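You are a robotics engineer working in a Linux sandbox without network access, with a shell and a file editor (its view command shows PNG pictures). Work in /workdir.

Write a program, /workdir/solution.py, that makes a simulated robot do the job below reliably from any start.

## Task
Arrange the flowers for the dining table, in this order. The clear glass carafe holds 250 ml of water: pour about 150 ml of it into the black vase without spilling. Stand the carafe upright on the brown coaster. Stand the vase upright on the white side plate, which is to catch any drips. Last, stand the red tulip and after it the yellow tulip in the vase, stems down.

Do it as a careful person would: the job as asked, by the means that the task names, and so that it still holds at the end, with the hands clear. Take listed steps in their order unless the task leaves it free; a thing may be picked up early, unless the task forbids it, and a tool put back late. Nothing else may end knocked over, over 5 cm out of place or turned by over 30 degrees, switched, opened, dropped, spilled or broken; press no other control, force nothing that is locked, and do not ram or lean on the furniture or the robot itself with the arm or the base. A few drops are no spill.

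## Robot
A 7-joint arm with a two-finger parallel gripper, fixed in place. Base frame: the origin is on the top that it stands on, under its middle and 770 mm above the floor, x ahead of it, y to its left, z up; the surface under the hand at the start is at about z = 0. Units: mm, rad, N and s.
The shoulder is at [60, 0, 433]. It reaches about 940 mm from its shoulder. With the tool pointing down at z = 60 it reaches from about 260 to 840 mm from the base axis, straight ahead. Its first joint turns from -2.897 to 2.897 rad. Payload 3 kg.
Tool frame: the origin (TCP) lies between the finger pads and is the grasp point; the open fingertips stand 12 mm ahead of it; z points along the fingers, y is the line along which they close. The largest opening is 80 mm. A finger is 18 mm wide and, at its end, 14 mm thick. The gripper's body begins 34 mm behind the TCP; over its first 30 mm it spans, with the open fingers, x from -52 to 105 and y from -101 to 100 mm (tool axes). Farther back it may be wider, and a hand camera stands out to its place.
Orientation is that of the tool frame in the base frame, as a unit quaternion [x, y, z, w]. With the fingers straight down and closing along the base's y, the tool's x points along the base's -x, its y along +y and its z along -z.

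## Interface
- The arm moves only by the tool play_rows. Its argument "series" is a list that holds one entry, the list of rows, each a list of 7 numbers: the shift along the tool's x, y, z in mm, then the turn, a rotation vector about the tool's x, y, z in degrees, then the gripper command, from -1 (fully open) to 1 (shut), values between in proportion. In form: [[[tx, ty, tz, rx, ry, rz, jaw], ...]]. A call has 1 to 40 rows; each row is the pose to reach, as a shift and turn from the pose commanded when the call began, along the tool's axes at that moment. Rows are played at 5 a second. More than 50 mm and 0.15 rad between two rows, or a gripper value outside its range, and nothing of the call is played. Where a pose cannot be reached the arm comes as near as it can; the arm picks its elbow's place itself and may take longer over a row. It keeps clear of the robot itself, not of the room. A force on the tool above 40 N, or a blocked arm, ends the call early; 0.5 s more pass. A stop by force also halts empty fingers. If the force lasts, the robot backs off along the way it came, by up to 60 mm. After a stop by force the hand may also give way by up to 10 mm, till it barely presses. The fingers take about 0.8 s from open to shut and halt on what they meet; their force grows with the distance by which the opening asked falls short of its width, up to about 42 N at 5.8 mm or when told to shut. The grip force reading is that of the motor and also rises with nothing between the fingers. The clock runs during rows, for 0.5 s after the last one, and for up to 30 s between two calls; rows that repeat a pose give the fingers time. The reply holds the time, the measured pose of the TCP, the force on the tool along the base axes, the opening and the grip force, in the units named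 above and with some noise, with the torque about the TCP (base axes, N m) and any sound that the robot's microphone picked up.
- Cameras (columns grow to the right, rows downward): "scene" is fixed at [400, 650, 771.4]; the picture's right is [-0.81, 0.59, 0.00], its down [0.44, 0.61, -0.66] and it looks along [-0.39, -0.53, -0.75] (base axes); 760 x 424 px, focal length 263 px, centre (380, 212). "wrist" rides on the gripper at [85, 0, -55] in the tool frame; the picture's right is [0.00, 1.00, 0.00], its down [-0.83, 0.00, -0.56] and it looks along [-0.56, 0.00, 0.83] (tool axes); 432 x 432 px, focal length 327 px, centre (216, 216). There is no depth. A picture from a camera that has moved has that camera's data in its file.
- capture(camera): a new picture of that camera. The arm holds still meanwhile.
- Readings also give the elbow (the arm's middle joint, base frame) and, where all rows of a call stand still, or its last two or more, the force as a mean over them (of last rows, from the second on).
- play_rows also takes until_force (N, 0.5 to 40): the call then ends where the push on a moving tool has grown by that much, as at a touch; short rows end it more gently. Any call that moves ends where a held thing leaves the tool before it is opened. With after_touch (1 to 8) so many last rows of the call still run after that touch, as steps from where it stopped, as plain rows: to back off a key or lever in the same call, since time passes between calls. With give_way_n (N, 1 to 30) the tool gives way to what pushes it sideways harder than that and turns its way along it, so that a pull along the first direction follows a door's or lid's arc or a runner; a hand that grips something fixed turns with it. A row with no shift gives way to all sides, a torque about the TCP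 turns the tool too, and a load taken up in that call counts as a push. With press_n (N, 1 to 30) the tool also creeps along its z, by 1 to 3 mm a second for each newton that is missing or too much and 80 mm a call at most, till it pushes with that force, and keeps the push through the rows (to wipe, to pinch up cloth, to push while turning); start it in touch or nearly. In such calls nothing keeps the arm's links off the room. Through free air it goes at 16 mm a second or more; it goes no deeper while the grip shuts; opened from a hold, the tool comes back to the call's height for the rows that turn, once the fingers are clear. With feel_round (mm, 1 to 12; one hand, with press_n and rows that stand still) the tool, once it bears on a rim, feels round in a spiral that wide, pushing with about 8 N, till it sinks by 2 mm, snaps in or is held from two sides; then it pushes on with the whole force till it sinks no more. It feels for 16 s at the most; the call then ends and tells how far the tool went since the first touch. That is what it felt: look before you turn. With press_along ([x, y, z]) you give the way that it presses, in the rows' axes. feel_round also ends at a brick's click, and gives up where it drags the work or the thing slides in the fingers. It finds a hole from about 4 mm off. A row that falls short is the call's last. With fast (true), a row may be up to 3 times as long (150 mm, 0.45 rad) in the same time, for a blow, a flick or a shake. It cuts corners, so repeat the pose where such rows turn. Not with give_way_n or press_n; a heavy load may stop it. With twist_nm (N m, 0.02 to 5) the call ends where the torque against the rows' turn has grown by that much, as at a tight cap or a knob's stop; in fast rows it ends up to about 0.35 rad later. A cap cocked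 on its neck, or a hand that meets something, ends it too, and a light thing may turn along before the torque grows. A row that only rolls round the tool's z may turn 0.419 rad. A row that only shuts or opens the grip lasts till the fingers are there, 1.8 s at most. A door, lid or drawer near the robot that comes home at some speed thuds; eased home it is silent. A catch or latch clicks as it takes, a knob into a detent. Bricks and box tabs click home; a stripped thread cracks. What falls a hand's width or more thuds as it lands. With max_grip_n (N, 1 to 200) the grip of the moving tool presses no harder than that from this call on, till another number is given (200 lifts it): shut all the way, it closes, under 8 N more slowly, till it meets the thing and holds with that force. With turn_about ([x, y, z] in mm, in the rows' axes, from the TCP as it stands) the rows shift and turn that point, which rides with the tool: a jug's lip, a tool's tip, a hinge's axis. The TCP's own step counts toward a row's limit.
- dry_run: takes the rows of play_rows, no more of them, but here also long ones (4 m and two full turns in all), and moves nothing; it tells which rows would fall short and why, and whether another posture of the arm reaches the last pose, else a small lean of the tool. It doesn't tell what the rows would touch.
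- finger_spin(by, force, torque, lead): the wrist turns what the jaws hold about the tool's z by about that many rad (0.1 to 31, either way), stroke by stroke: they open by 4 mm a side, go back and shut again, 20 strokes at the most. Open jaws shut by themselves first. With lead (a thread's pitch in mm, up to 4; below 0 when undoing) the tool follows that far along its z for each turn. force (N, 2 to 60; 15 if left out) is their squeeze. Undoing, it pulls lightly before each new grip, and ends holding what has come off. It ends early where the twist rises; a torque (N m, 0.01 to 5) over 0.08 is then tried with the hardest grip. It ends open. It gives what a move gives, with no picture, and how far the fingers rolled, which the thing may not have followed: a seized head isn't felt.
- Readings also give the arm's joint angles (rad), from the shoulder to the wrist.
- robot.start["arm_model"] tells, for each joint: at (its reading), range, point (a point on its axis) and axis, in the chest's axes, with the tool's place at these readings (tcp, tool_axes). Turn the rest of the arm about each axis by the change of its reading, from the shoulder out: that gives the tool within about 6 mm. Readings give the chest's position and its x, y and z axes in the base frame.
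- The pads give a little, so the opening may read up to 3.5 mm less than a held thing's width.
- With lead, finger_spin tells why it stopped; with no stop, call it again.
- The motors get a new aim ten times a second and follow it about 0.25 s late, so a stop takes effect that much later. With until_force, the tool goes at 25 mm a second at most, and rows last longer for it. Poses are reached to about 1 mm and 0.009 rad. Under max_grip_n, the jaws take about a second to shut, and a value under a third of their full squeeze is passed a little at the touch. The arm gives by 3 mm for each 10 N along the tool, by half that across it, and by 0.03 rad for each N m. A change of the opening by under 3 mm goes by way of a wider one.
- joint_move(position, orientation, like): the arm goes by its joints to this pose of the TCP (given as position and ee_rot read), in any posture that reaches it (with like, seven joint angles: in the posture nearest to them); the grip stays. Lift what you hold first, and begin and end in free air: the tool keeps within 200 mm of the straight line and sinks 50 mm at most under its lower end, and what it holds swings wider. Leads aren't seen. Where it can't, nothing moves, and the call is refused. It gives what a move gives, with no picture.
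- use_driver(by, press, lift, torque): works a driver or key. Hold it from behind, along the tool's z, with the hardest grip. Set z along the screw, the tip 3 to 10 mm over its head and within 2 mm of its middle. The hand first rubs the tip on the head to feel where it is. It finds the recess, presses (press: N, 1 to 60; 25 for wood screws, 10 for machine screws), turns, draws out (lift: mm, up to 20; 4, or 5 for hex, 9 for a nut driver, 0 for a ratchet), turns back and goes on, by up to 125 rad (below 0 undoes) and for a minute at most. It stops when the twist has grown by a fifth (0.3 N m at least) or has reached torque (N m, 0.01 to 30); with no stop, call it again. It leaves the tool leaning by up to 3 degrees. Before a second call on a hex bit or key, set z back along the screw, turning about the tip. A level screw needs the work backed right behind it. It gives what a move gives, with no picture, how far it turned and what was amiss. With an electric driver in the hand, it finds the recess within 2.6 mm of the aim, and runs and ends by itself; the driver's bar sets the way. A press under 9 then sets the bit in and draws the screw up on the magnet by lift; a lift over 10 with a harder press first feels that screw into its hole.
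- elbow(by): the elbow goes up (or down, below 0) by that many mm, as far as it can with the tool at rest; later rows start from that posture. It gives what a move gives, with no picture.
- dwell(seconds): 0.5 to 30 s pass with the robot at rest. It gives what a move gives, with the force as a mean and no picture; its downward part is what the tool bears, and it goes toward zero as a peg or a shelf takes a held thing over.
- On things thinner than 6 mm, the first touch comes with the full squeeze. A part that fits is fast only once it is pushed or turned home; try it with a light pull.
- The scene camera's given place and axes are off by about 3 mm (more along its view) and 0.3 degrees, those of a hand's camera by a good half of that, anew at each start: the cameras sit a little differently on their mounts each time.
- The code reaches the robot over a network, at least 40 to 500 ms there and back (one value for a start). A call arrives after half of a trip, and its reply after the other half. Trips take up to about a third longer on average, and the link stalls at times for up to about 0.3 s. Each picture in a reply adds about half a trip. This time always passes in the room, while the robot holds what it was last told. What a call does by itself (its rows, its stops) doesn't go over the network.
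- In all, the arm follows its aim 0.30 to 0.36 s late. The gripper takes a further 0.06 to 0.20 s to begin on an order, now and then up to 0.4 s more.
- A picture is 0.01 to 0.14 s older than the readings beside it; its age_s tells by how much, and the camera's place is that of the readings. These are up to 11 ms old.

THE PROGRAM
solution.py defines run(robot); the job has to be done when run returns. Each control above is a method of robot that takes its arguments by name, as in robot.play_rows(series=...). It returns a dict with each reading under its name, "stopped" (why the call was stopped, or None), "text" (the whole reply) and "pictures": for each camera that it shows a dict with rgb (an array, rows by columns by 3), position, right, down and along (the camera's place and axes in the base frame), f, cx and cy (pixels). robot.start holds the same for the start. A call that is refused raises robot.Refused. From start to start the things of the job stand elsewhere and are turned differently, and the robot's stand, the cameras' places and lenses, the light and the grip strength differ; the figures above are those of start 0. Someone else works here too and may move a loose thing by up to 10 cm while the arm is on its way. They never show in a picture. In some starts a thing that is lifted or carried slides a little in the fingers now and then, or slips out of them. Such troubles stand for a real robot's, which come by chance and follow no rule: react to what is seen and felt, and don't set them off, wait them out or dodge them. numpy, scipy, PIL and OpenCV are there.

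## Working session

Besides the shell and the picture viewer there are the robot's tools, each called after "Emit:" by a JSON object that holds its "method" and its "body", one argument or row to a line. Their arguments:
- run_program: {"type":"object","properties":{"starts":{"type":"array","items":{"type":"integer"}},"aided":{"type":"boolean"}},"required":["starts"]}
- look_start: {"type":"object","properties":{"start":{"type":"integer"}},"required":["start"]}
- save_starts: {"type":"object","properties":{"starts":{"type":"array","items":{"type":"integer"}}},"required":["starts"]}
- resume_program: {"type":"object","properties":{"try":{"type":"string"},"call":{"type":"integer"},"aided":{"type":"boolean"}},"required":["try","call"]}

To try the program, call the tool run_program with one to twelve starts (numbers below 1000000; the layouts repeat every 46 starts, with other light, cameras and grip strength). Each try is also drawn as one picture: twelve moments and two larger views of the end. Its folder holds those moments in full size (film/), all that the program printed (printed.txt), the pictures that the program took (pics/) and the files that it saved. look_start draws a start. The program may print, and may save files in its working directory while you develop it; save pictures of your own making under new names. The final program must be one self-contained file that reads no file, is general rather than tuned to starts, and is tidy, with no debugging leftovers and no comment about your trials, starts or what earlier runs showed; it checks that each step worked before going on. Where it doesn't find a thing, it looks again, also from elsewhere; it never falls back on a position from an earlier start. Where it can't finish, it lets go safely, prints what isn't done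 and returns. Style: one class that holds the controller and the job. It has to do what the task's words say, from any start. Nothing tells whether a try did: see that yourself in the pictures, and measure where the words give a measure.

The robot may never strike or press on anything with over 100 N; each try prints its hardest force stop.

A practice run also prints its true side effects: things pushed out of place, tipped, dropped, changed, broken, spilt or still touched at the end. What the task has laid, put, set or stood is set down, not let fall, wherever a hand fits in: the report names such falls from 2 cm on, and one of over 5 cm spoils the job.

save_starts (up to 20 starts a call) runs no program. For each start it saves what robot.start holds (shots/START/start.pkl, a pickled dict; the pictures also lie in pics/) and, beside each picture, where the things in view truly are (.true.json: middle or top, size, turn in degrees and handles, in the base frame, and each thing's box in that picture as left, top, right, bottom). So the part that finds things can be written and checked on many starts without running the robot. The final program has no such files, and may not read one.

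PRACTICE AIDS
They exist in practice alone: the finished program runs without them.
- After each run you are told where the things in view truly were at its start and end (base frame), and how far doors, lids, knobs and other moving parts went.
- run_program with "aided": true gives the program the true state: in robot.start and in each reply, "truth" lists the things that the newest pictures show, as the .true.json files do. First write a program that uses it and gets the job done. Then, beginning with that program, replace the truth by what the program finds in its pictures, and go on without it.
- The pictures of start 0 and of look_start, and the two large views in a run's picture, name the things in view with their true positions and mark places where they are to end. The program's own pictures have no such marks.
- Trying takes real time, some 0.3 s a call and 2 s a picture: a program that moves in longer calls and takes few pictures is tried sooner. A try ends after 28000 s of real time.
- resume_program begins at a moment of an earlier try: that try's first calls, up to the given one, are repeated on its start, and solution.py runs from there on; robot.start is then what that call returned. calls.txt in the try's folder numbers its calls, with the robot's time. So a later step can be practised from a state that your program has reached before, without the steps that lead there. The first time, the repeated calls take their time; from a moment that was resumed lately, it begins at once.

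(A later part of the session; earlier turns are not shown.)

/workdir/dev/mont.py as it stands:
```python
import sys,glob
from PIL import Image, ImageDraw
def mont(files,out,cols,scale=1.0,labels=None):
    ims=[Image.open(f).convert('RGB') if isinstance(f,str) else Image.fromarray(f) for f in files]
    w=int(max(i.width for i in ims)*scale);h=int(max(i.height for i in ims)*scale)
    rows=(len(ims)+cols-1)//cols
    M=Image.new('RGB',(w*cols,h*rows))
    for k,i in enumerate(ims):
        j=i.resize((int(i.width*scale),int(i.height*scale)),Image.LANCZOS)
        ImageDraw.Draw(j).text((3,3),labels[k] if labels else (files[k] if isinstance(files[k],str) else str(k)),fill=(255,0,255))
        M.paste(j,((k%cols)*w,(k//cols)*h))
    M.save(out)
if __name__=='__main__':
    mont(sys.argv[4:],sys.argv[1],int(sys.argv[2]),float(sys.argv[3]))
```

View /workdir/dev/m1.png

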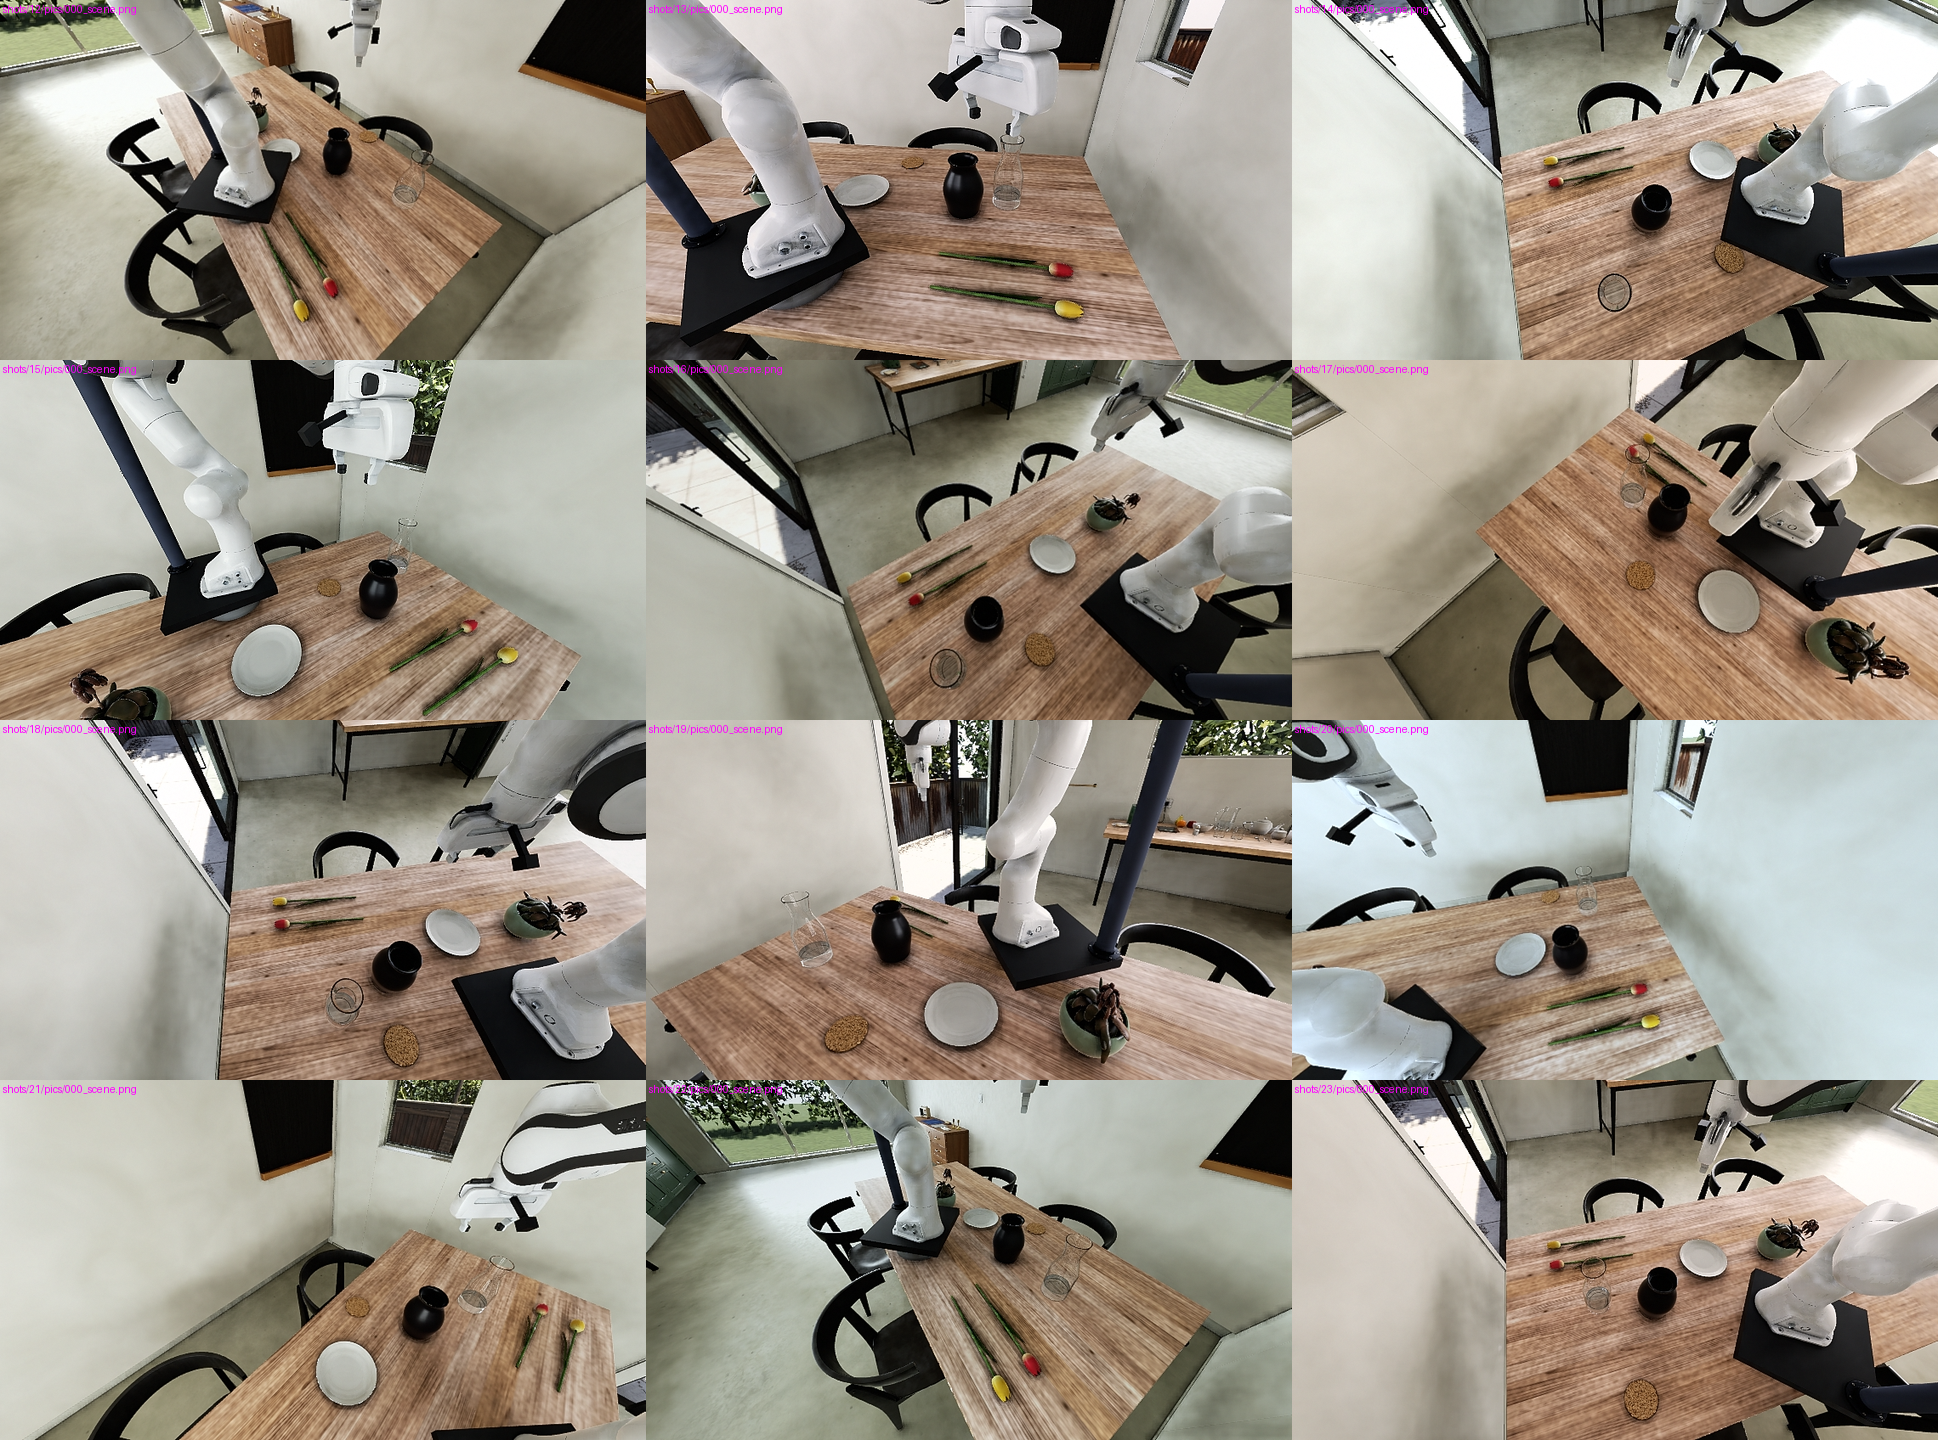

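View /workdir/dev/m3.png

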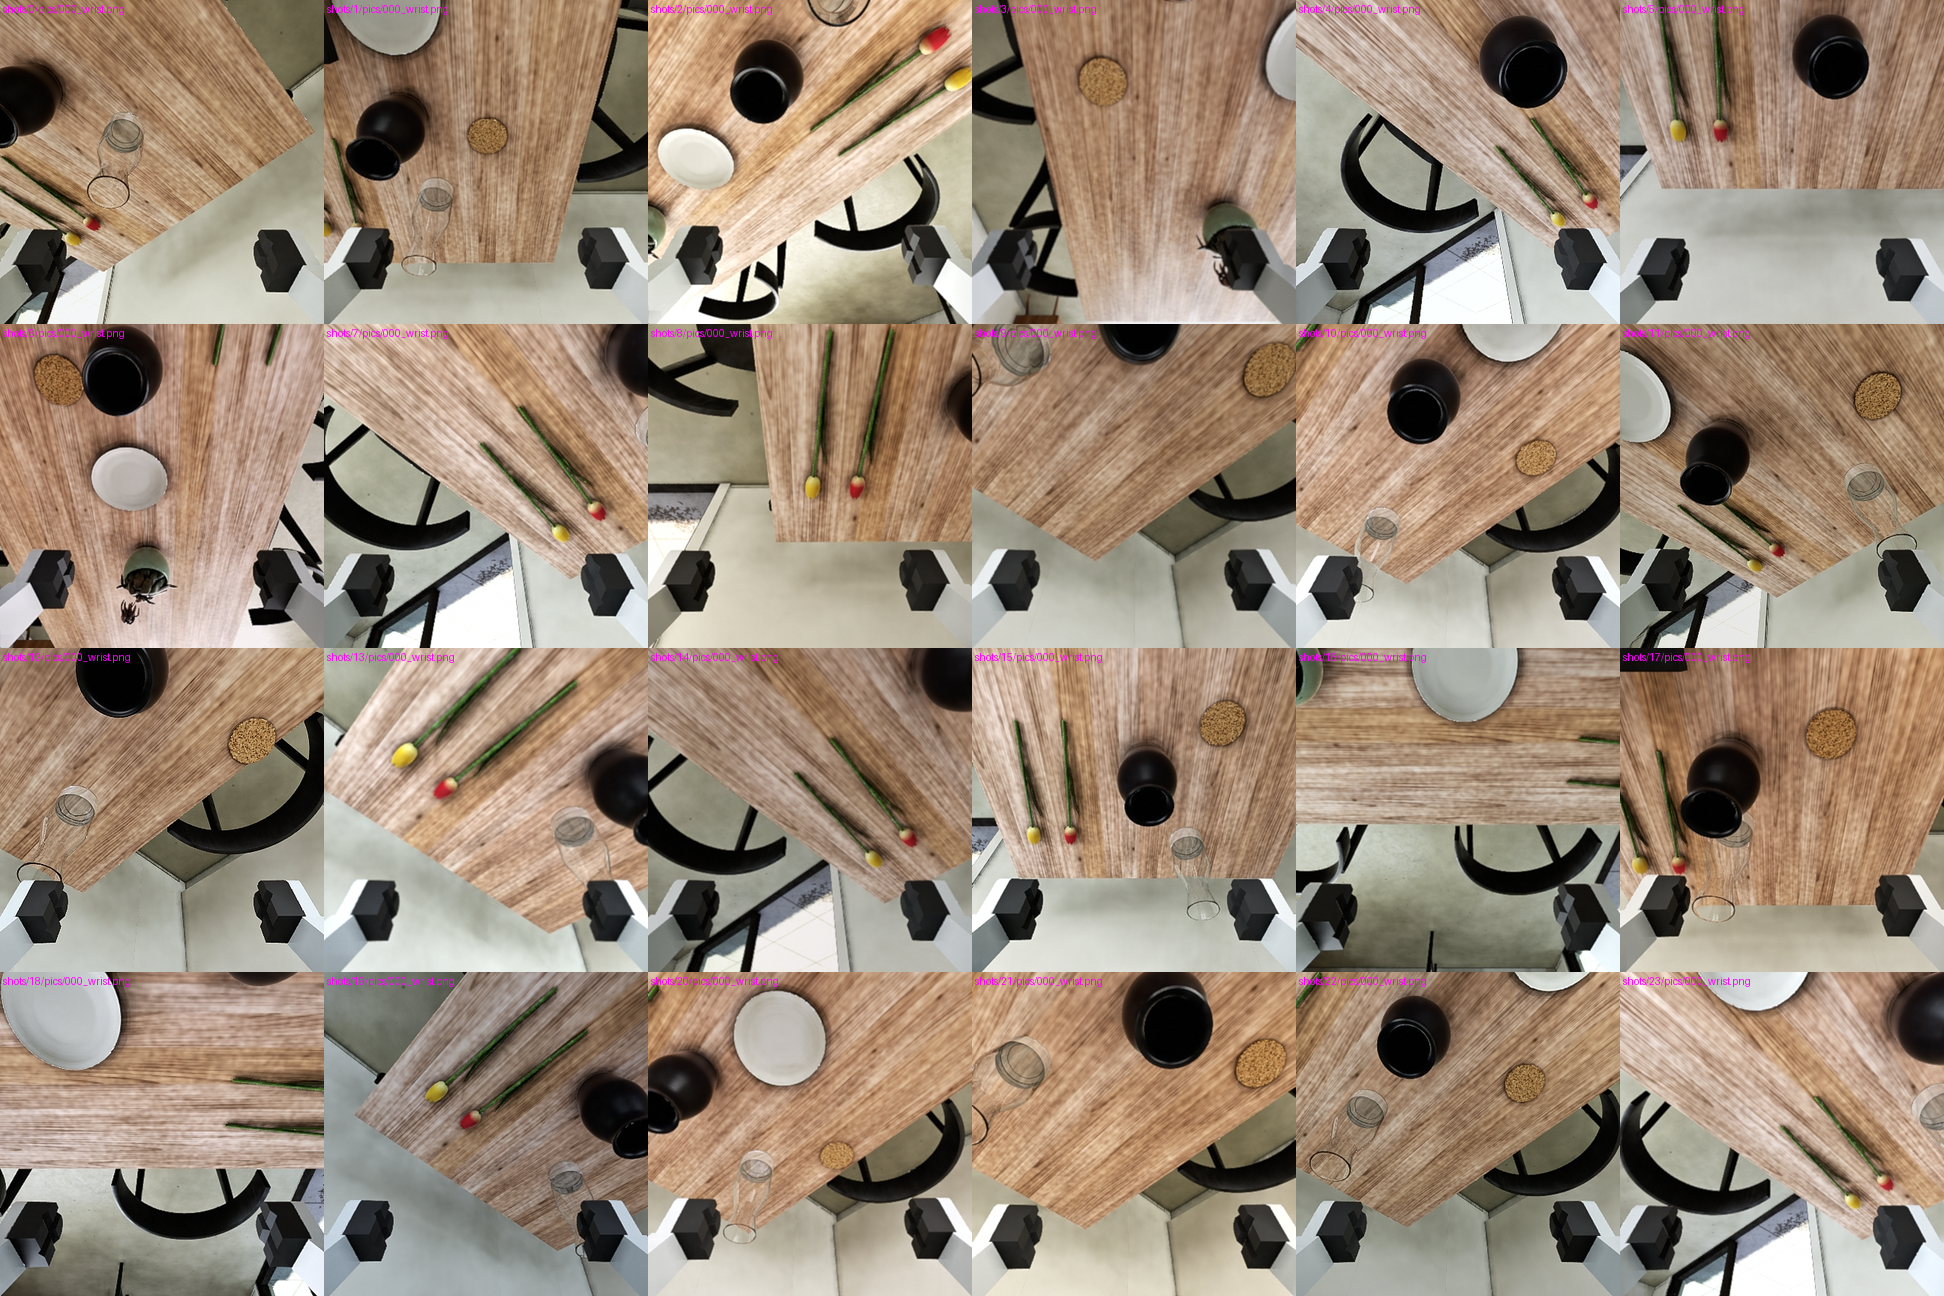

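```bash
cd /workdir; cat > dev/kin.py <<'E'
import numpy as np
from scipy.spatial.transform import Rotation as Rot
def unit(v):
    v=np.asarray(v,float); return v/np.linalg.norm(v)
def pose(p,R):
    T=np.eye(4);T[:3,:3]=R;T[:3,3]=p;return T
def frame(z,x):
    z=unit(z);x=np.asarray(x,float);x=unit(x-z*(x@z));return np.column_stack([x,np.cross(z,x),z])
class Arm:
    def __init__(s,start):
        m=start['arm_model'];c=np.array(start['chest position'])
        s.q0=np.array(m['at']);s.lim=np.array(m['range']);s.pt=np.array(m['point'])+c
        s.ax=np.array([unit(a) for a in m['axis']])
        A=np.array(m['tool_axes']);s.T0=pose(np.array(m['tcp'])+c,frame(A[2],A[0]))
    def fk(s,q):
        R=np.eye(3);t=np.zeros(3);P=[];A=[]
        for i in range(7):
            P.append(R@s.pt[i]+t);A.append(R@s.ax[i])
            Ri=Rot.from_rotvec(s.ax[i]*(q[i]-s.q0[i])).as_matrix()
            t=t+R@(s.pt[i]-Ri@s.pt[i]);R=R@Ri
        return pose(t,R)@s.T0,np.array(P),np.array(A)
    def ik(s,T,q,it=80):
        q=np.array(q,float)
        for _ in range(it):
            F,P,A=s.fk(q)
            e=np.r_[(T[:3,3]-F[:3,3])/300,Rot.from_matrix(T[:3,:3]@F[:3,:3].T).as_rotvec()]
            if np.linalg.norm(e)<1e-3:return q
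            J=np.vstack([np.cross(A,F[:3,3]-P).T/300,A.T])
            d=J.T@np.linalg.solve(J@J.T+1e-3*np.eye(6),e)
            q=np.clip(q+d*min(1,0.4/np.abs(d).max()),s.lim[:,0],s.lim[:,1])
        return None
E
python3 - <<'E'
import sys;sys.path.insert(0,'dev')
from kin import *
import pickle
np.set_printoptions(precision=2,suppress=True)
D=[pickle.load(open(f'shots/{s}/start.pkl','rb')) for s in range(36)]
for k in (0,1,4,9):
    a=Arm(D[k]);T,P,A=a.fk(np.array([0,0,0,0,0,0,0.]));print(T);print(P);print(A)
a=Arm(D[0])
for d in D[:36:3]:
    T,P,A=a.fk(d['joint angles']);print(d['joint angles'],T[:3,3]-d['position'],P[3]-d['elbow'])
print(set(str(d['arm_model']['range']) for d in D))
E
```

```text
[[   1.     -0.      0.    -27.99]
 [   0.      1.      0.     -0.12]
 [  -0.     -0.      1.   1340.09]
 [   0.      0.      0.      1.  ]]
[[  59.9    -0.2   433.  ]
 [  59.9    -0.2   433.  ]
 [  59.93   -0.23  749.06]
 [ 142.41   -0.15  749.06]
 [  59.95   -0.12 1133.08]
 [  59.95   -0.12 1133.08]
 [ -28.     -0.13 1240.09]]
[[ 0.  0.  1.]
 [-0.  1.  0.]
 [ 0. -0.  1.]
 [-0.  1. -0.]
 [ 0.  0.  1.]
 [-0.  1. -0.]
 [ 0.  0.  1.]]
[[   1.     -0.      0.    -28.21]
 [   0.      1.      0.      0.04]
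 [  -0.     -0.      1.   1340.25]
 [   0.      0.      0.      1.  ]]
[[  59.9     0.    433.2 ]
 [  59.9     0.    433.2 ]
 [  59.89   -0.03  749.25]
 [ 142.38    0.05  749.24]
 [  59.83   -0.03 1133.25]
 [  59.83   -0.03 1133.25]
 [ -28.2     0.04 1240.25]]
[[ 0.  0.  1.]
 [ 0.  1.  0.]
 [ 0. -0.  1.]
 [-0.  1.  0.]
 [-0.  0.  1.]
 [-0.  1. -0.]
 [ 0.  0.  1.]]
[[   1.     -0.      0.    -27.85]
 [   0.      1.      0.     -0.09]
 [  -0.     -0.      1.   1340.05]
 [   0.      0.      0.      1.  ]]
[[  60.      0.    433.  ]
 [  60.      0.    433.  ]
 [  60.06   -0.05  749.07]
 [ 142.55   -0.01  749.06]
 [  60.07   -0.05 1133.06]
 [  60.07   -0.05 1133.06]
 [ -27.85   -0.08 1240.05]]
[[ 0.  0.  1.]
 [-0.  1.  0.]
 [ 0. -0.  1.]
 [-0.  1. -0.]
 [ 0.  0.  1.]
 [-0.  1. -0.]
 [ 0.  0.  1.]]
[[   1.      0.     -0.    -28.06]
 [  -0.      1.     -0.     -0.04]
 [   0.      0.      1.   1339.78]
 [   0.      0.      0.      1.  ]]
[[  60.1     0.    432.8 ]
 [  60.1     0.    432.8 ]
 [  60.06   -0.02  748.8 ]
 [ 142.57    0.03  748.82]
 [  60.      0.   1132.79]
 [  60.      0.   1132.79]
 [ -28.04   -0.04 1239.78]]
[[ 0.  0.  1.]
 [ 0.  1.  0.]
 [-0. -0.  1.]
 [ 0.  1. -0.]
 [-0.  0.  1.]
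 [ 0.  1.  0.]
 [-0. -0.  1.]]
[1.14, -0.159, 0.054, 2.023, 0.009, 1.278, 1.192] [ 0.13 -0.51 -0.08] [-0.82  1.02 -0.38]
[0.154, -0.401, 0.024, 2.374, 0.01, 1.169, 0.171] [ 0.16 -0.25 -0.55] [ 1.82 -1.17 -1.82]
[0.871, -0.211, 0.047, 2.114, 0.01, 1.237, 0.913] [ 0.11 -0.32  0.45] [ 1.87 -3.06 -0.99]
[0.014, -0.195, 0.042, 2.121, 0.009, 1.216, 0.052] [-0.38 -0.44 -0.52] [-0.32  0.69  2.24]
[0.7, -0.298, 0.037, 2.271, 0.012, 1.169, 0.731] [ 0.28 -0.26 -0.53] [1.51 2.66 1.34]
[-0.497, -0.522, -0.389, 2.304, -0.195, 1.332, -0.791] [ 0.01  0.04 -0.19] [ 0.08 -3.09  2.35]
[0.702, -0.536, 0.03, 2.594, 0.017, 1.086, 0.719] [-0.73 -0.54 -0.45] [ 1.47 -0.62  0.35]
[0.094, -0.33, 0.045, 2.351, 0.016, 1.119, 0.131] [ 0.23 -1.03  0.26] [-0.09 -0.25 -0.29]
[0.035, -0.265, 0.044, 2.117, 0.012, 1.29, 0.073] [-0.33  0.22 -0.19] [0.24 1.16 2.71]
[0.148, -0.648, -0.084, 2.419, -0.052, 1.368, 0.093] [-0.24 -0.37  0.19] [ 2.27 -0.87  1.22]
[0.271, -0.262, 0.045, 2.098, 0.012, 1.304, 0.311] [-0.17 -0.15  0.66] [-2.38  1.02 -0.88]
[-0.065, -0.639, -0.237, 2.585, -0.152, 1.185, -0.199] [-0.04 -0.61  0.28] [-0.99 -0.22 -0.86]
{'[[-2.86234, 2.86234], [-1.72788, 1.72788], [-2.86234, 2.86234], [0.10472, 3.03687], [-2.86234, 2.86234], [-0.57596, 3.12414], [-3.64774, 2.07694]]'}
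```

```bash
cd /workdir; cat > dev/base.py <<'E'
import numpy as np, pickle
from scipy.spatial.transform import Rotation as Rot
np.set_printoptions(precision=2,suppress=True,linewidth=200)
def unit(v):
    v=np.asarray(v,float); return v/np.linalg.norm(v)
def pose(p,R):
    T=np.eye(4);T[:3,:3]=R;T[:3,3]=p;return T
def frame(z,x):
    z=unit(z);x=np.asarray(x,float);x=unit(x-z*(x@z));return np.column_stack([x,np.cross(z,x),z])
UP=np.array([0,0,1.])
def hd(a): return np.array([np.cos(a),np.sin(a),0])
class Dev:
    def __init__(s,robot):
        s.r=robot;s.last=robot.start;s.jaw=-1;s.n=0
        s.truth=robot.start.get('truth')
    def T(s): return pose(s.last['position'],Rot.from_quat(s.last['ee_rot']).as_matrix())
    def rows(s,Ts,step=40,ang=0.13):
        T0=s.T();out=[];prev=T0
        for T in Ts:
            rv=Rot.from_matrix(prev[:3,:3].T@T[:3,:3]).as_rotvec();d=T[:3,3]-prev[:3,3]
            n=max(1,int(np.ceil(max(np.linalg.norm(d)/step,np.linalg.norm(rv)/ang))))
            for i in range(1,n+1):
                out.append(pose(prev[:3,3]+d*i/n,prev[:3,:3]@Rot.from_rotvec(rv*i/n).as_matrix()))
            prev=T
        return out
    def rel(s,Ts,jaw):
        I=np.linalg.inv(s.T());o=[]
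        for T in Ts:
            D=I@T;o.append([*map(float,D[:3,3]),*map(float,Rot.from_matrix(D[:3,:3]).as_rotvec(degrees=True)),float(jaw)])
        return o
    def show(s,tag=''):
        l=s.last;print(tag,'t',l['clock'],'p',l['position'],'F',l['force'],'M',l['moment'],'w',l['gripper_width'],'g',l['grasp_force'],'q',l['joint angles'],l['stopped'] or '')
    def go(s,*Ts,step=40,ang=0.13,tag='go',**kw):
        R=s.rows(Ts,step,ang)
        while R:
            s.last=s.r.play_rows(series=[s.rel(R[:40],s.jaw)],**kw);R=R[40:]
            if s.last['stopped']:break
        s.show(tag);return s.last
    def grip(s,jaw,n=3,**kw):
        s.jaw=jaw;s.last=s.r.play_rows(series=[[[0,0,0,0,0,0,jaw]]*n],**kw);s.show('grip')
    def jm(s,T,like=None):
        kw={} if like is None else dict(like=[float(x) for x in like])
        s.last=s.r.joint_move(position=[float(x) for x in T[:3,3]],orientation=[float(x) for x in Rot.from_matrix(T[:3,:3]).as_quat()],**kw);s.show('jm')
    def cap(s,cam='wrist',name=None):
        l=s.r.capture(camera=cam);s.n+=1
        pickle.dump(dict(l),open(f'cap_{name or s.n}.pkl','wb'))
        return l['pictures'][cam]
    def dwell(s,t):
        s.last=s.r.dwell(seconds=t);s.show('dwell')
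    def look(s,eye,at,upside=1):
        a=unit(np.array(at,float)-eye);dn=unit(-UP+a*a[2])*upside
        x=-0.826*dn-0.564*a;z=-0.564*dn+0.826*a;R=frame(z,x)
        return pose(np.array(eye)-R@[85,0,-55],R)
E
cat dev/base.py > solution.py; cat >> solution.py <<'E'
def run(robot):
    d=Dev(robot);print(d.truth);print([m for m in dir(robot) if not m.startswith('_')])
    th={t['name']:np.array(t.get('centre',t.get('top'))) for t in d.truth}
    c=th['carafe'].copy();c[2]=0;v=th['vase'].copy();v[2]=0
    u=hd(np.radians(-10))
    r=d.go(d.look(c-u*300+UP*480,c+UP*130));print(r['text']);print(r.keys(), r['pictures'].keys());d.cap()
    d.go(d.look(c-u*290+UP*300,c+UP*140));d.cap()
    d.go(d.look(c-u*200+UP*330,c+UP*170));d.cap()
    d.go(d.look(c-u*100+UP*480,c+UP*200));d.cap()
    d.go(d.look(v-u*100+UP*450,v+UP*190));d.cap()
    d.go(d.look(v+hd(np.radians(-70))*200+UP*420,v+UP*130));d.cap()
    d.go(d.look(v+hd(np.radians(-50))*300+UP*260,v+UP*110));d.cap()
    d.go(d.look(v+hd(np.radians(-50))*300+UP*460,v+UP*110))
    t=np.array([665,156,0.])
    d.go(d.look(t-hd(np.radians(45))*60+UP*420,t));d.cap()
    d.go(d.look(t-hd(np.radians(45))*30+hd(np.radians(-45))*30+UP*260,t+hd(np.radians(-45))*50));d.cap()
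    d.go(d.look(t-hd(np.radians(45))*30+UP*460,t))
    d.cap('scene')
    for i in range(3): d.dwell(0.5)
    for i in range(3): d.dwell(3)
    print(d.last['text'])
E
```

```text
(no output)
```

Emit:
{"method": "run_program", "body": {
  "starts": [0],
  "aided": true
}}

```text
start 0: the program ran to its end; ended at 35 s after 27 calls; force stops 0; side effects: none; picture: runs/003_start0/film.png
truly, at the start (base frame, mm): carafe middle [447.0, 385.0, 125.0], turned 135.0 degrees; vase middle [342.0, 187.0, 100.0], turned -123.0 degrees; coaster middle [46.0, 342.0, 3.0], turned -127.0 degrees; side plate top [235.0, -100.0, 6.0], turned 51.0 degrees; tulip middle [665.0, 156.0, 8.0], turned -45.0 degrees; tulip middle [744.0, 78.0, 9.0], turned -45.0 degrees
truly, at the end (base frame, mm): carafe middle [447.0, 385.0, 125.0], turned 135.0 degrees; vase middle [342.0, 187.0, 100.0], turned -123.0 degrees; coaster middle [46.0, 342.0, 3.0], turned -127.0 degrees; side plate top [235.0, -100.0, 6.0], turned 51.0 degrees; tulip middle [665.0, 156.0, 8.0], turned -45.0 degrees; tulip middle [744.0, 78.0, 9.0], turned -45.0 degrees
1.302, 0.483, 0.187, 2.34, -1.506, 1.606, -0.319] 
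go t 11.0 p [342.4, 403.9, 380.6] F [0.4, -0.4, 0.0] M [-0.01, 0.03, 0.02] w 80.1 g 0.0 q [1.068, -0.103, 0.138, 2.454, -1.185, 1.005, -0.963] 
go t 13.9 p [252.9, 228.3, 351.2] F [-0.4, -0.5, -0.1] M [-0.02, 0.0, 0.04] w 80.1 g 0.1 q [1.803, -0.757, -0.454, 3.033, -1.312, 1.408, -0.805] 
go t 15.1 p [253.8, 227.4, 351.2] F [0.3, -0.1, 0.2] M [0.04, -0.01, -0.03] w 80.1 g 0.1 q [1.965, -0.838, -0.614, 3.033, -1.381, 1.536, -0.787] 
go t 16.2 p [253.8, 227.4, 351.2] F [0.7, -0.2, 0.0] M [-0.01, 0.01, 0.01] w 80.1 g 0.1 q [1.965, -0.836, -0.613, 3.033, -1.381, 1.536, -0.787] 
go t 17.4 p [253.8, 227.4, 351.2] F [-0.4, 0.1, 0.3] M [0.03, -0.01, -0.03] w 80.1 g 0.0 q [1.965, -0.836, -0.613, 3.033, -1.381, 1.536, -0.787] 
go t 18.4 p [253.8, 227.4, 351.2] F [0.0, 0.6, 0.2] M [0.01, 0.01, 0.01] w 80.1 g 0.1 q [1.965, -0.836, -0.613, 3.033, -1.381, 1.536, -0.787] 
go t 19.6 p [253.8, 227.4, 351.2] F [-0.9, -0.1, 0.2] M [-0.04, 0.02, 0.0] w 80.1 g 0.0 q [1.965, -0.836, -0.613, 3.033, -1.381, 1.536, -0.787] 
go t 20.8 p [253.8, 227.4, 351.2] F [0.3, 0.5, -0.2] M [0.01, 0.03, 0.01] w 80.1 g 0.0 q [1.965, -0.836, -0.613, 3.033, -1.381, 1.536, -0.787] 
dwell t 22.1 p [253.8, 227.4, 351.2] F [0.5, 0.6, 0.4] M [0.0, 0.01, 0.01] w 80.1 g 0.1 q [1.965, -0.836, -0.613, 3.033, -1.381, 1.536, -0.787] 
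dwell t 23.3 p [253.8, 227.4, 351.2] F [-0.3, -0.3, 0.7] M [-0.02, 0.03, -0.02] w 80.1 g 0.1 q [1.965, -0.836, -0.613, 3.033, -1.381, 1.536, -0.787] 
dwell t 24.4 p [253.7, 227.4, 351.2] F [-0.7, 0.1, 0.1] M [0.01, -0.01, 0.02] w 80.1 g 0.0 q [1.965, -0.836, -0.613, 3.033, -1.381, 1.536, -0.787] 
dwell t 28.1 p [253.8, 227.4, 351.2] F [-0.4, -0.5, 0.6] M [0.02, 0.0, 0.01] w 80.1 g 0.1 q [1.965, -0.836, -0.613, 3.033, -1.381, 1.536, -0.787] 
dwell t 31.7 p [253.8, 227.4, 351.2] F [-0.9, -0.8, 0.8] M [0.02, -0.01, -0.03] w 80.1 g 0.1 q [1.965, -0.836, -0.613, 3.033, -1.381, 1.536, -0.787] 
dwell t 35.4 p [253.8, 227.4, 351.2] F [0.1, -0.7, 0.1] M [-0.01, 0.03, 0.01] w 80.1 g 0.1 q [1.965, -0.836, -0.613, 3.033, -1.381, 1.536, -0.787] 
clock: 35.4
position: [253.8, 227.4, 351.2]
ee_rot: [0.882, -0.074, 0.463, 0.039]
force: [0.1, -0.7, 0.1]
mean force: [-0.06, -0.07, 0.02]
moment: [-0.01, 0.03, 0.01]
gripper_width: 80.1
grasp_force: 0.1
joint angles: [1.965, -0.836, -0.613, 3.033, -1.381, 1.536, -0.787]
elbow: [175.6, -158.4, 694.4]
chest position: [-0.1, -0.2, 433.0]
chest axes: [[1.0, 0.0, 0.0], [0.0, 1.0, 0.0], [0.0, 0.0, 1.0]]
```

```bash
cd /workdir; ls runs/003_start0 runs/003_start0/*/; head -c 3500 runs/003_start0/printed.txt; cat runs/003_start0/calls.txt | head -8 | cut -c1-200
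```

```text
runs/003_start0:
calls.txt
cap_1.pkl
cap_10.pkl
cap_2.pkl
cap_3.pkl
cap_4.pkl
cap_5.pkl
cap_6.pkl
cap_7.pkl
cap_8.pkl
cap_9.pkl
film
film.png
pics
printed.txt
solution.py

runs/003_start0/film/:
00_0s.png
01_6s.png
02_6s.png
03_11s.png
04_16s.png
05_16s.png
06_21s.png
07_21s.png
08_28s.png
09_35s.png
10_35s.png
11_35s.png

runs/003_start0/pics/:
000_scene.json
000_scene.png
000_wrist.json
000_wrist.png
003_wrist.json
003_wrist.png
005_wrist.json
005_wrist.png
007_wrist.json
007_wrist.png
010_wrist.json
010_wrist.png
012_wrist.json
012_wrist.png
014_wrist.json
014_wrist.png
017_wrist.json
017_wrist.png
020_wrist.json
020_wrist.png
022_wrist.json
022_wrist.png
024_scene.json
024_scene.png
[{'name': 'carafe', 'centre': [447.0, 385.0, 125.0], 'size': [98.0, 98.0, 250.0], 'yaw': 135.0, 'tilt': 0, 'foot_top_z': [0.0, 250.0]}, {'name': 'vase', 'centre': [342.0, 187.0, 100.0], 'size': [135.0, 131.0, 199.0], 'yaw': -123.0, 'tilt': 0, 'foot_top_z': [0.0, 199.0]}, {'name': 'coaster', 'centre': [46.0, 342.0, 3.0], 'size': [100.0, 100.0, 6.0], 'yaw': -127.0, 'tilt': 0, 'foot_top_z': [0.0, 6.0]}, {'name': 'side plate', 'top': [235.0, -100.0, 6.0], 'size': [117.0, 117.0], 'yaw': 51.0}, {'name': 'tulip', 'centre': [665.0, 156.0, 8.0], 'size': [36.0, 49.0, 362.0], 'yaw': -45.0, 'tilt': 88, 'foot_top_z': [-24.0, 41.0]}, {'name': 'tulip', 'centre': [744.0, 78.0, 9.0], 'size': [36.0, 48.0, 362.0], 'yaw': -45.0, 'tilt': 88, 'foot_top_z': [-24.0, 41.0]}]
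['Refused', 'start']
go t 5.5 p [182.8, 432.2, 383.3] F [0.6, -0.9, 1.3] M [0.02, -0.01, -0.03] w 80.1 g 0.0 q [1.342, 0.077, 0.394, 2.363, -1.164, 1.606, -0.649] 
clock: 5.5
position: [182.8, 432.2, 383.3]
ee_rot: [0.79, -0.07, 0.607, 0.053]
force: [0.6, -0.9, 1.3]
moment: [0.02, -0.01, -0.03]
gripper_width: 80.1
grasp_force: 0.0
joint angles: [1.342, 0.077, 0.394, 2.363, -1.164, 1.606, -0.649]
elbow: [50.3, 107.6, 740.7]
joints allow a turn about the tool's z of: [2.618, -2.967]
chest position: [-0.1, -0.2, 433.0]
chest axes: [[1.0, 0.0, 0.0], [0.0, 1.0, 0.0], [0.0, 0.0, 1.0]]
dict_keys(['stopped', 'text', 'clock', 'position', 'ee_rot', 'force', 'moment', 'gripper_width', 'grasp_force', 'joint angles', 'elbow', "joints allow a turn about the tool's z of", 'chest position', 'chest axes', 'truth', 'pictures']) dict_keys([])
go t 7.6 p [222.0, 425.0, 220.8] F [-0.1, 0.4, 0.4] M [0.01, -0.03, 0.0] w 80.1 g 0.1 q [1.466, 0.672, 0.225, 2.206, -1.393, 1.859, -0.244] 
go t 9.0 p [297.0, 409.8, 240.6] F [0.6, -0.4, 0.6] M [0.03, 0.03, -0.01] w 80.1 g 0.1 q [1.302, 0.483, 0.187, 2.34, -1.506, 1.606, -0.319] 
go t 11.0 p [342.4, 403.9, 380.6] F [0.4, -0.4, 0.0] M [-0.01, 0.03, 0.02] w 80.1 g 0.0 q [1.068, -0.103, 0.138, 2.454, -1.185, 1.005, -0.963] 
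go t 13.9 p [252.9, 228.3, 351.2] F [-0.4, -0.5, -0.1] M [-0.02, 0.0, 0.04] w 80.1 g 0.1 q [1.803, -0.757, -0.454, 3.033, -1.312, 1.408, -0.805] 
go t 15.1 p [253.8, 227.4, 351.2] F [0.3, -0.1, 0.2] M [0.04, -0.01, -0.03] w 80.1 g 0.1 q [1.965, -0.838, -0.614, 3.033, -1.381, 1.536, -0.787] 
go t 16.2 p [253.8, 227.4, 351.2] F [0.7, -0.2, 0.0] M [-0.01, 0.01, 0.01] w 80.1 g 0.1 q [1.965, -0.836, -0.613, 3.033, -1.381, 1.536, -0.787] 
go t 17.4 p [253.8, 227.4, 351.2] F [-0.4, 0.1, 0.3] M [0.03, -0.01, -0.03] w 80.1 g 0.0 q [1.965, -0.836, -0.613, 3.033, -1.381, 1.536, -0.787] 
go t 18.4 p [253.8, 227.4, 351.2] F [0.0, 0.6, 0.2] M [0.01, 0.01, 0.01] w 80.1 g 0.1 q [1.965, -0.836, -0.613, 3.033, -1.381, 1.536, -0.787] 
go t 19.6 p [253.8, 227.4, 351.2] F [-0.9, -0.1, 0.2] M [-0.04, 0.02, 0.0] w 80.1 g 0.0 q [1.965, -0.836, -0.613, 3.033, -1.381, 1.536, -0.787] 
go t 20.8 p [253.8, 227.4, 351.2] F [0.3, 0.5, -0.2] M [0.01, 0.03, 0.01] w 80.1 g 0.0 q [1.965, -0.836, -0.613, 3.033, -1.381, 1.536, -0.787] 
dwell t 22.1 p [253.8, 227.4, 351.2] F [0.5, 0.6, 0.4] M [0.0, 0.01, 0.01] w 80.1 g 0.1 q [1.965, -0.836, -0.613, 3.033, -1.381, 1.536, -0.787] 
dwell t 23.3 p [253.8, 227.4, 351.2] F [-0.3, -0.3, 0.7] M [-0.02, 0.03, -0.02] w 80.1 g 0.1 q [1.965, -0.836, -0.613, 3.033, -1.381, 1.536, -0.787] 
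dwell t 24.4 p [253.7, 227.4, 351.2] F [-0.7, 0.1, 0.1] M [0.01, -0.01, 0.02] w 80.1 g 0.0 q [1.965, -0.836, -0.613, 3.033, -1.381, 1.536, -0.787] 
dwell t 28.1 p [2531 5.5 s play_rows
2 5.7 s capture
3 7.6 s play_rows
4 7.8 s capture
5 9.0 s play_rows
6 9.1 s capture
7 11.0 s play_rows
8 11.1 s capture
```

View /workdir/runs/003_start0/film.png

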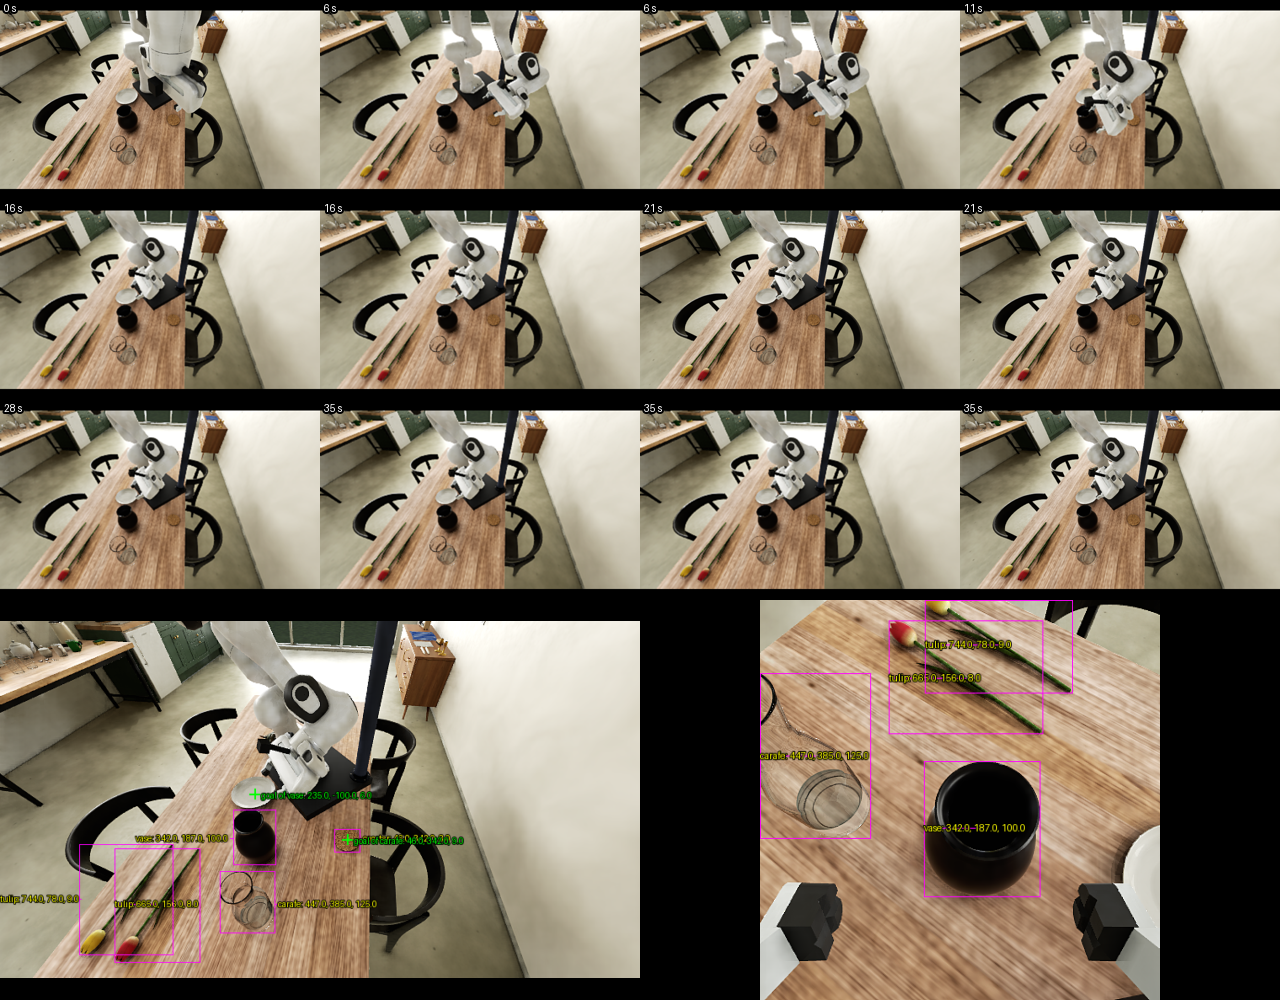

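```bash
cd /workdir; python3 dev/mont.py dev/m.png 2 2 runs/003_start0/pics/0{03,05,07,10}_wrist.png; python3 -c "
import pickle
d=pickle.load(open('runs/003_start0/cap_1.pkl','rb'));print(d.keys());print(d['text'])"
```

```text
dict_keys(['stopped', 'text', 'taken', 'truth', 'pictures'])
taken
```

View /workdir/dev/m.png

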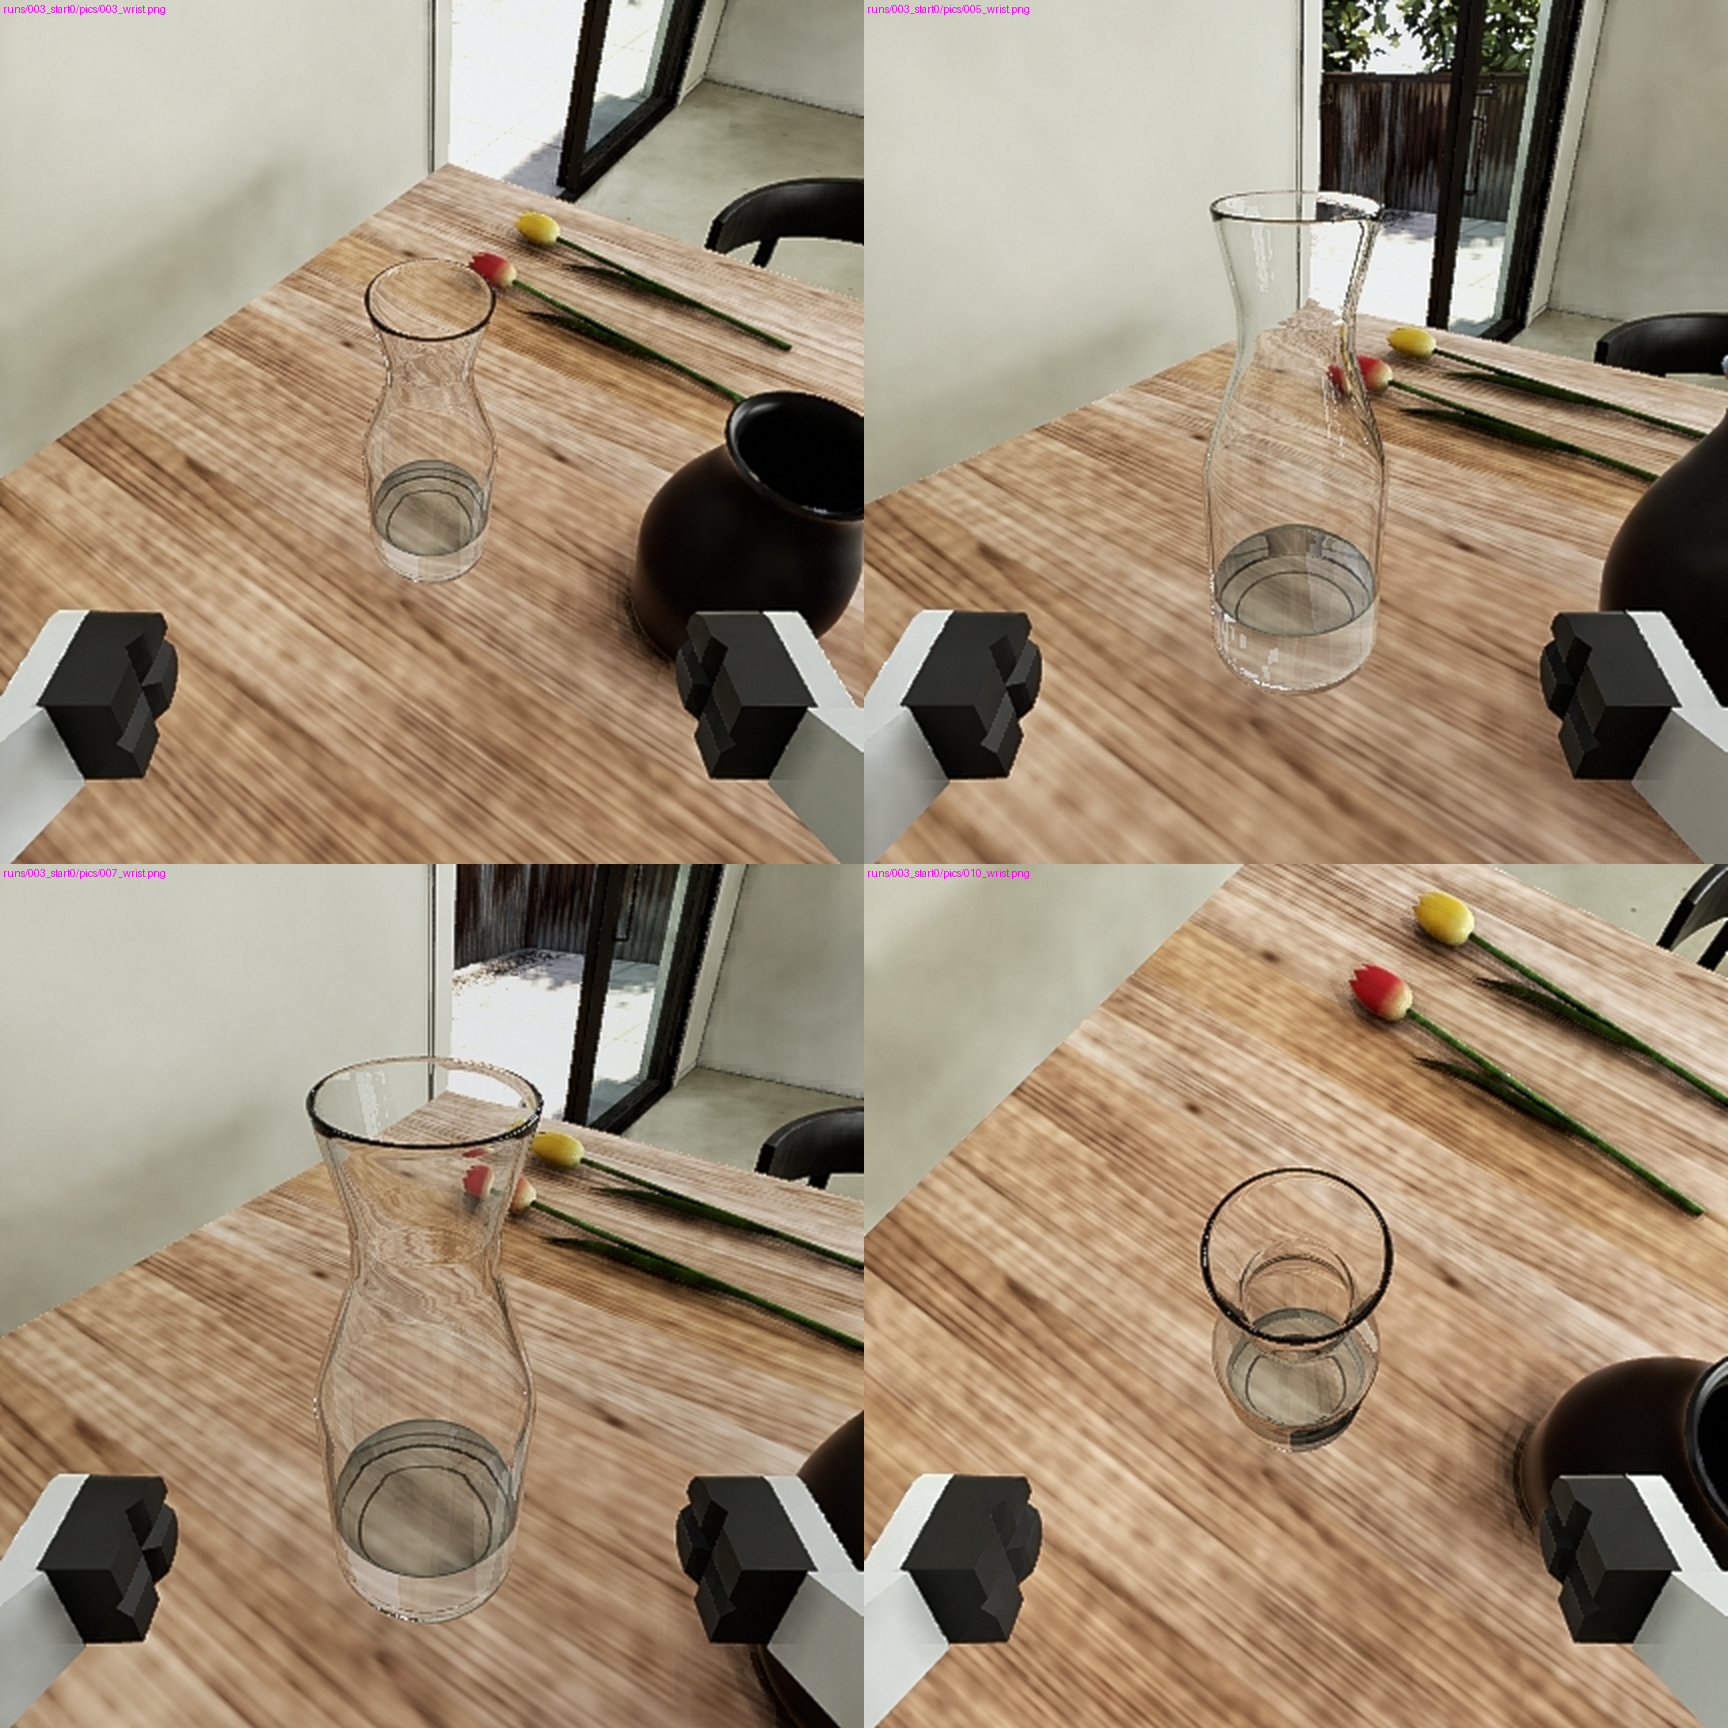

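```bash
cd /workdir; cat > dev/vis.py <<'E'
import numpy as np, json, pickle, cv2
from PIL import Image
np.set_printoptions(precision=2,suppress=True,linewidth=200)
def load(png):
    c=json.load(open(png[:-4]+'.json'));c={k:(np.array(v) if isinstance(v,list) else v) for k,v in c.items()}
    c['rgb']=np.array(Image.open(png).convert('RGB'));return c
def proj(c,P):
    d=np.asarray(P,float)-c['position'];z=d@c['along']
    return np.stack([c['cx']+c['f']*(d@c['right'])/z,c['cy']+c['f']*(d@c['down'])/z],-1)
def ray(c,u,v):
    return c['along']+c['right']*(u-c['cx'])/c['f']+c['down']*(v-c['cy'])/c['f']
def onz(c,u,v,z):
    r=ray(c,u,v);return c['position']+r*(z-c['position'][2])/r[2]
def rectify(c,ctr,rs,zs):
    d=np.array([ctr[0],ctr[1],0])-c['position'];d[2]=0;d/=np.linalg.norm(d);s=np.array([d[1],-d[0],0])
    P=np.array([ctr[0],ctr[1],0])+rs[None,:,None]*s+zs[:,None,None]*np.array([0,0,1.])
    uv=(proj(c,P)-0.5).astype(np.float32);return cv2.remap(c['rgb'],uv[...,0],uv[...,1],cv2.INTER_CUBIC)
def gridded(im,rs,zs,step=10):
    im=im.copy();o=im.copy()
    for r in range(int(rs[0]//step+1)*step,int(rs[-1]),step):
        x=int(np.argmin(abs(rs-r)));cv2.line(o,(x,0),(x,len(zs)),(0,0,255) if r%50 else (255,0,0),1)
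    for z in range(int(zs[-1]//step+1)*step,int(zs[0]),step):
        y=int(np.argmin(abs(zs-z)));cv2.line(o,(0,y),(len(rs),y),(0,0,255) if z%50 else (255,0,0),1)
    return cv2.addWeighted(im,0.8,o,0.2,0)
E
python3 - <<'E'
import sys;sys.path.insert(0,'dev')
from vis import *
c=load('runs/003_start0/pics/005_wrist.png')
rs=np.arange(-70,70,.25);zs=np.arange(270,-20,-.25)
a=gridded(rectify(c,[447,385],rs,zs),rs,zs)
c=load('shots/13/pics/000_scene.png');rs=np.arange(-80,80,.25)
b=gridded(rectify(c,[494,-62],rs,zs),rs,zs)
Image.fromarray(np.hstack([a,b])).save('dev/m.png')
E
```

```text
(no output)
```

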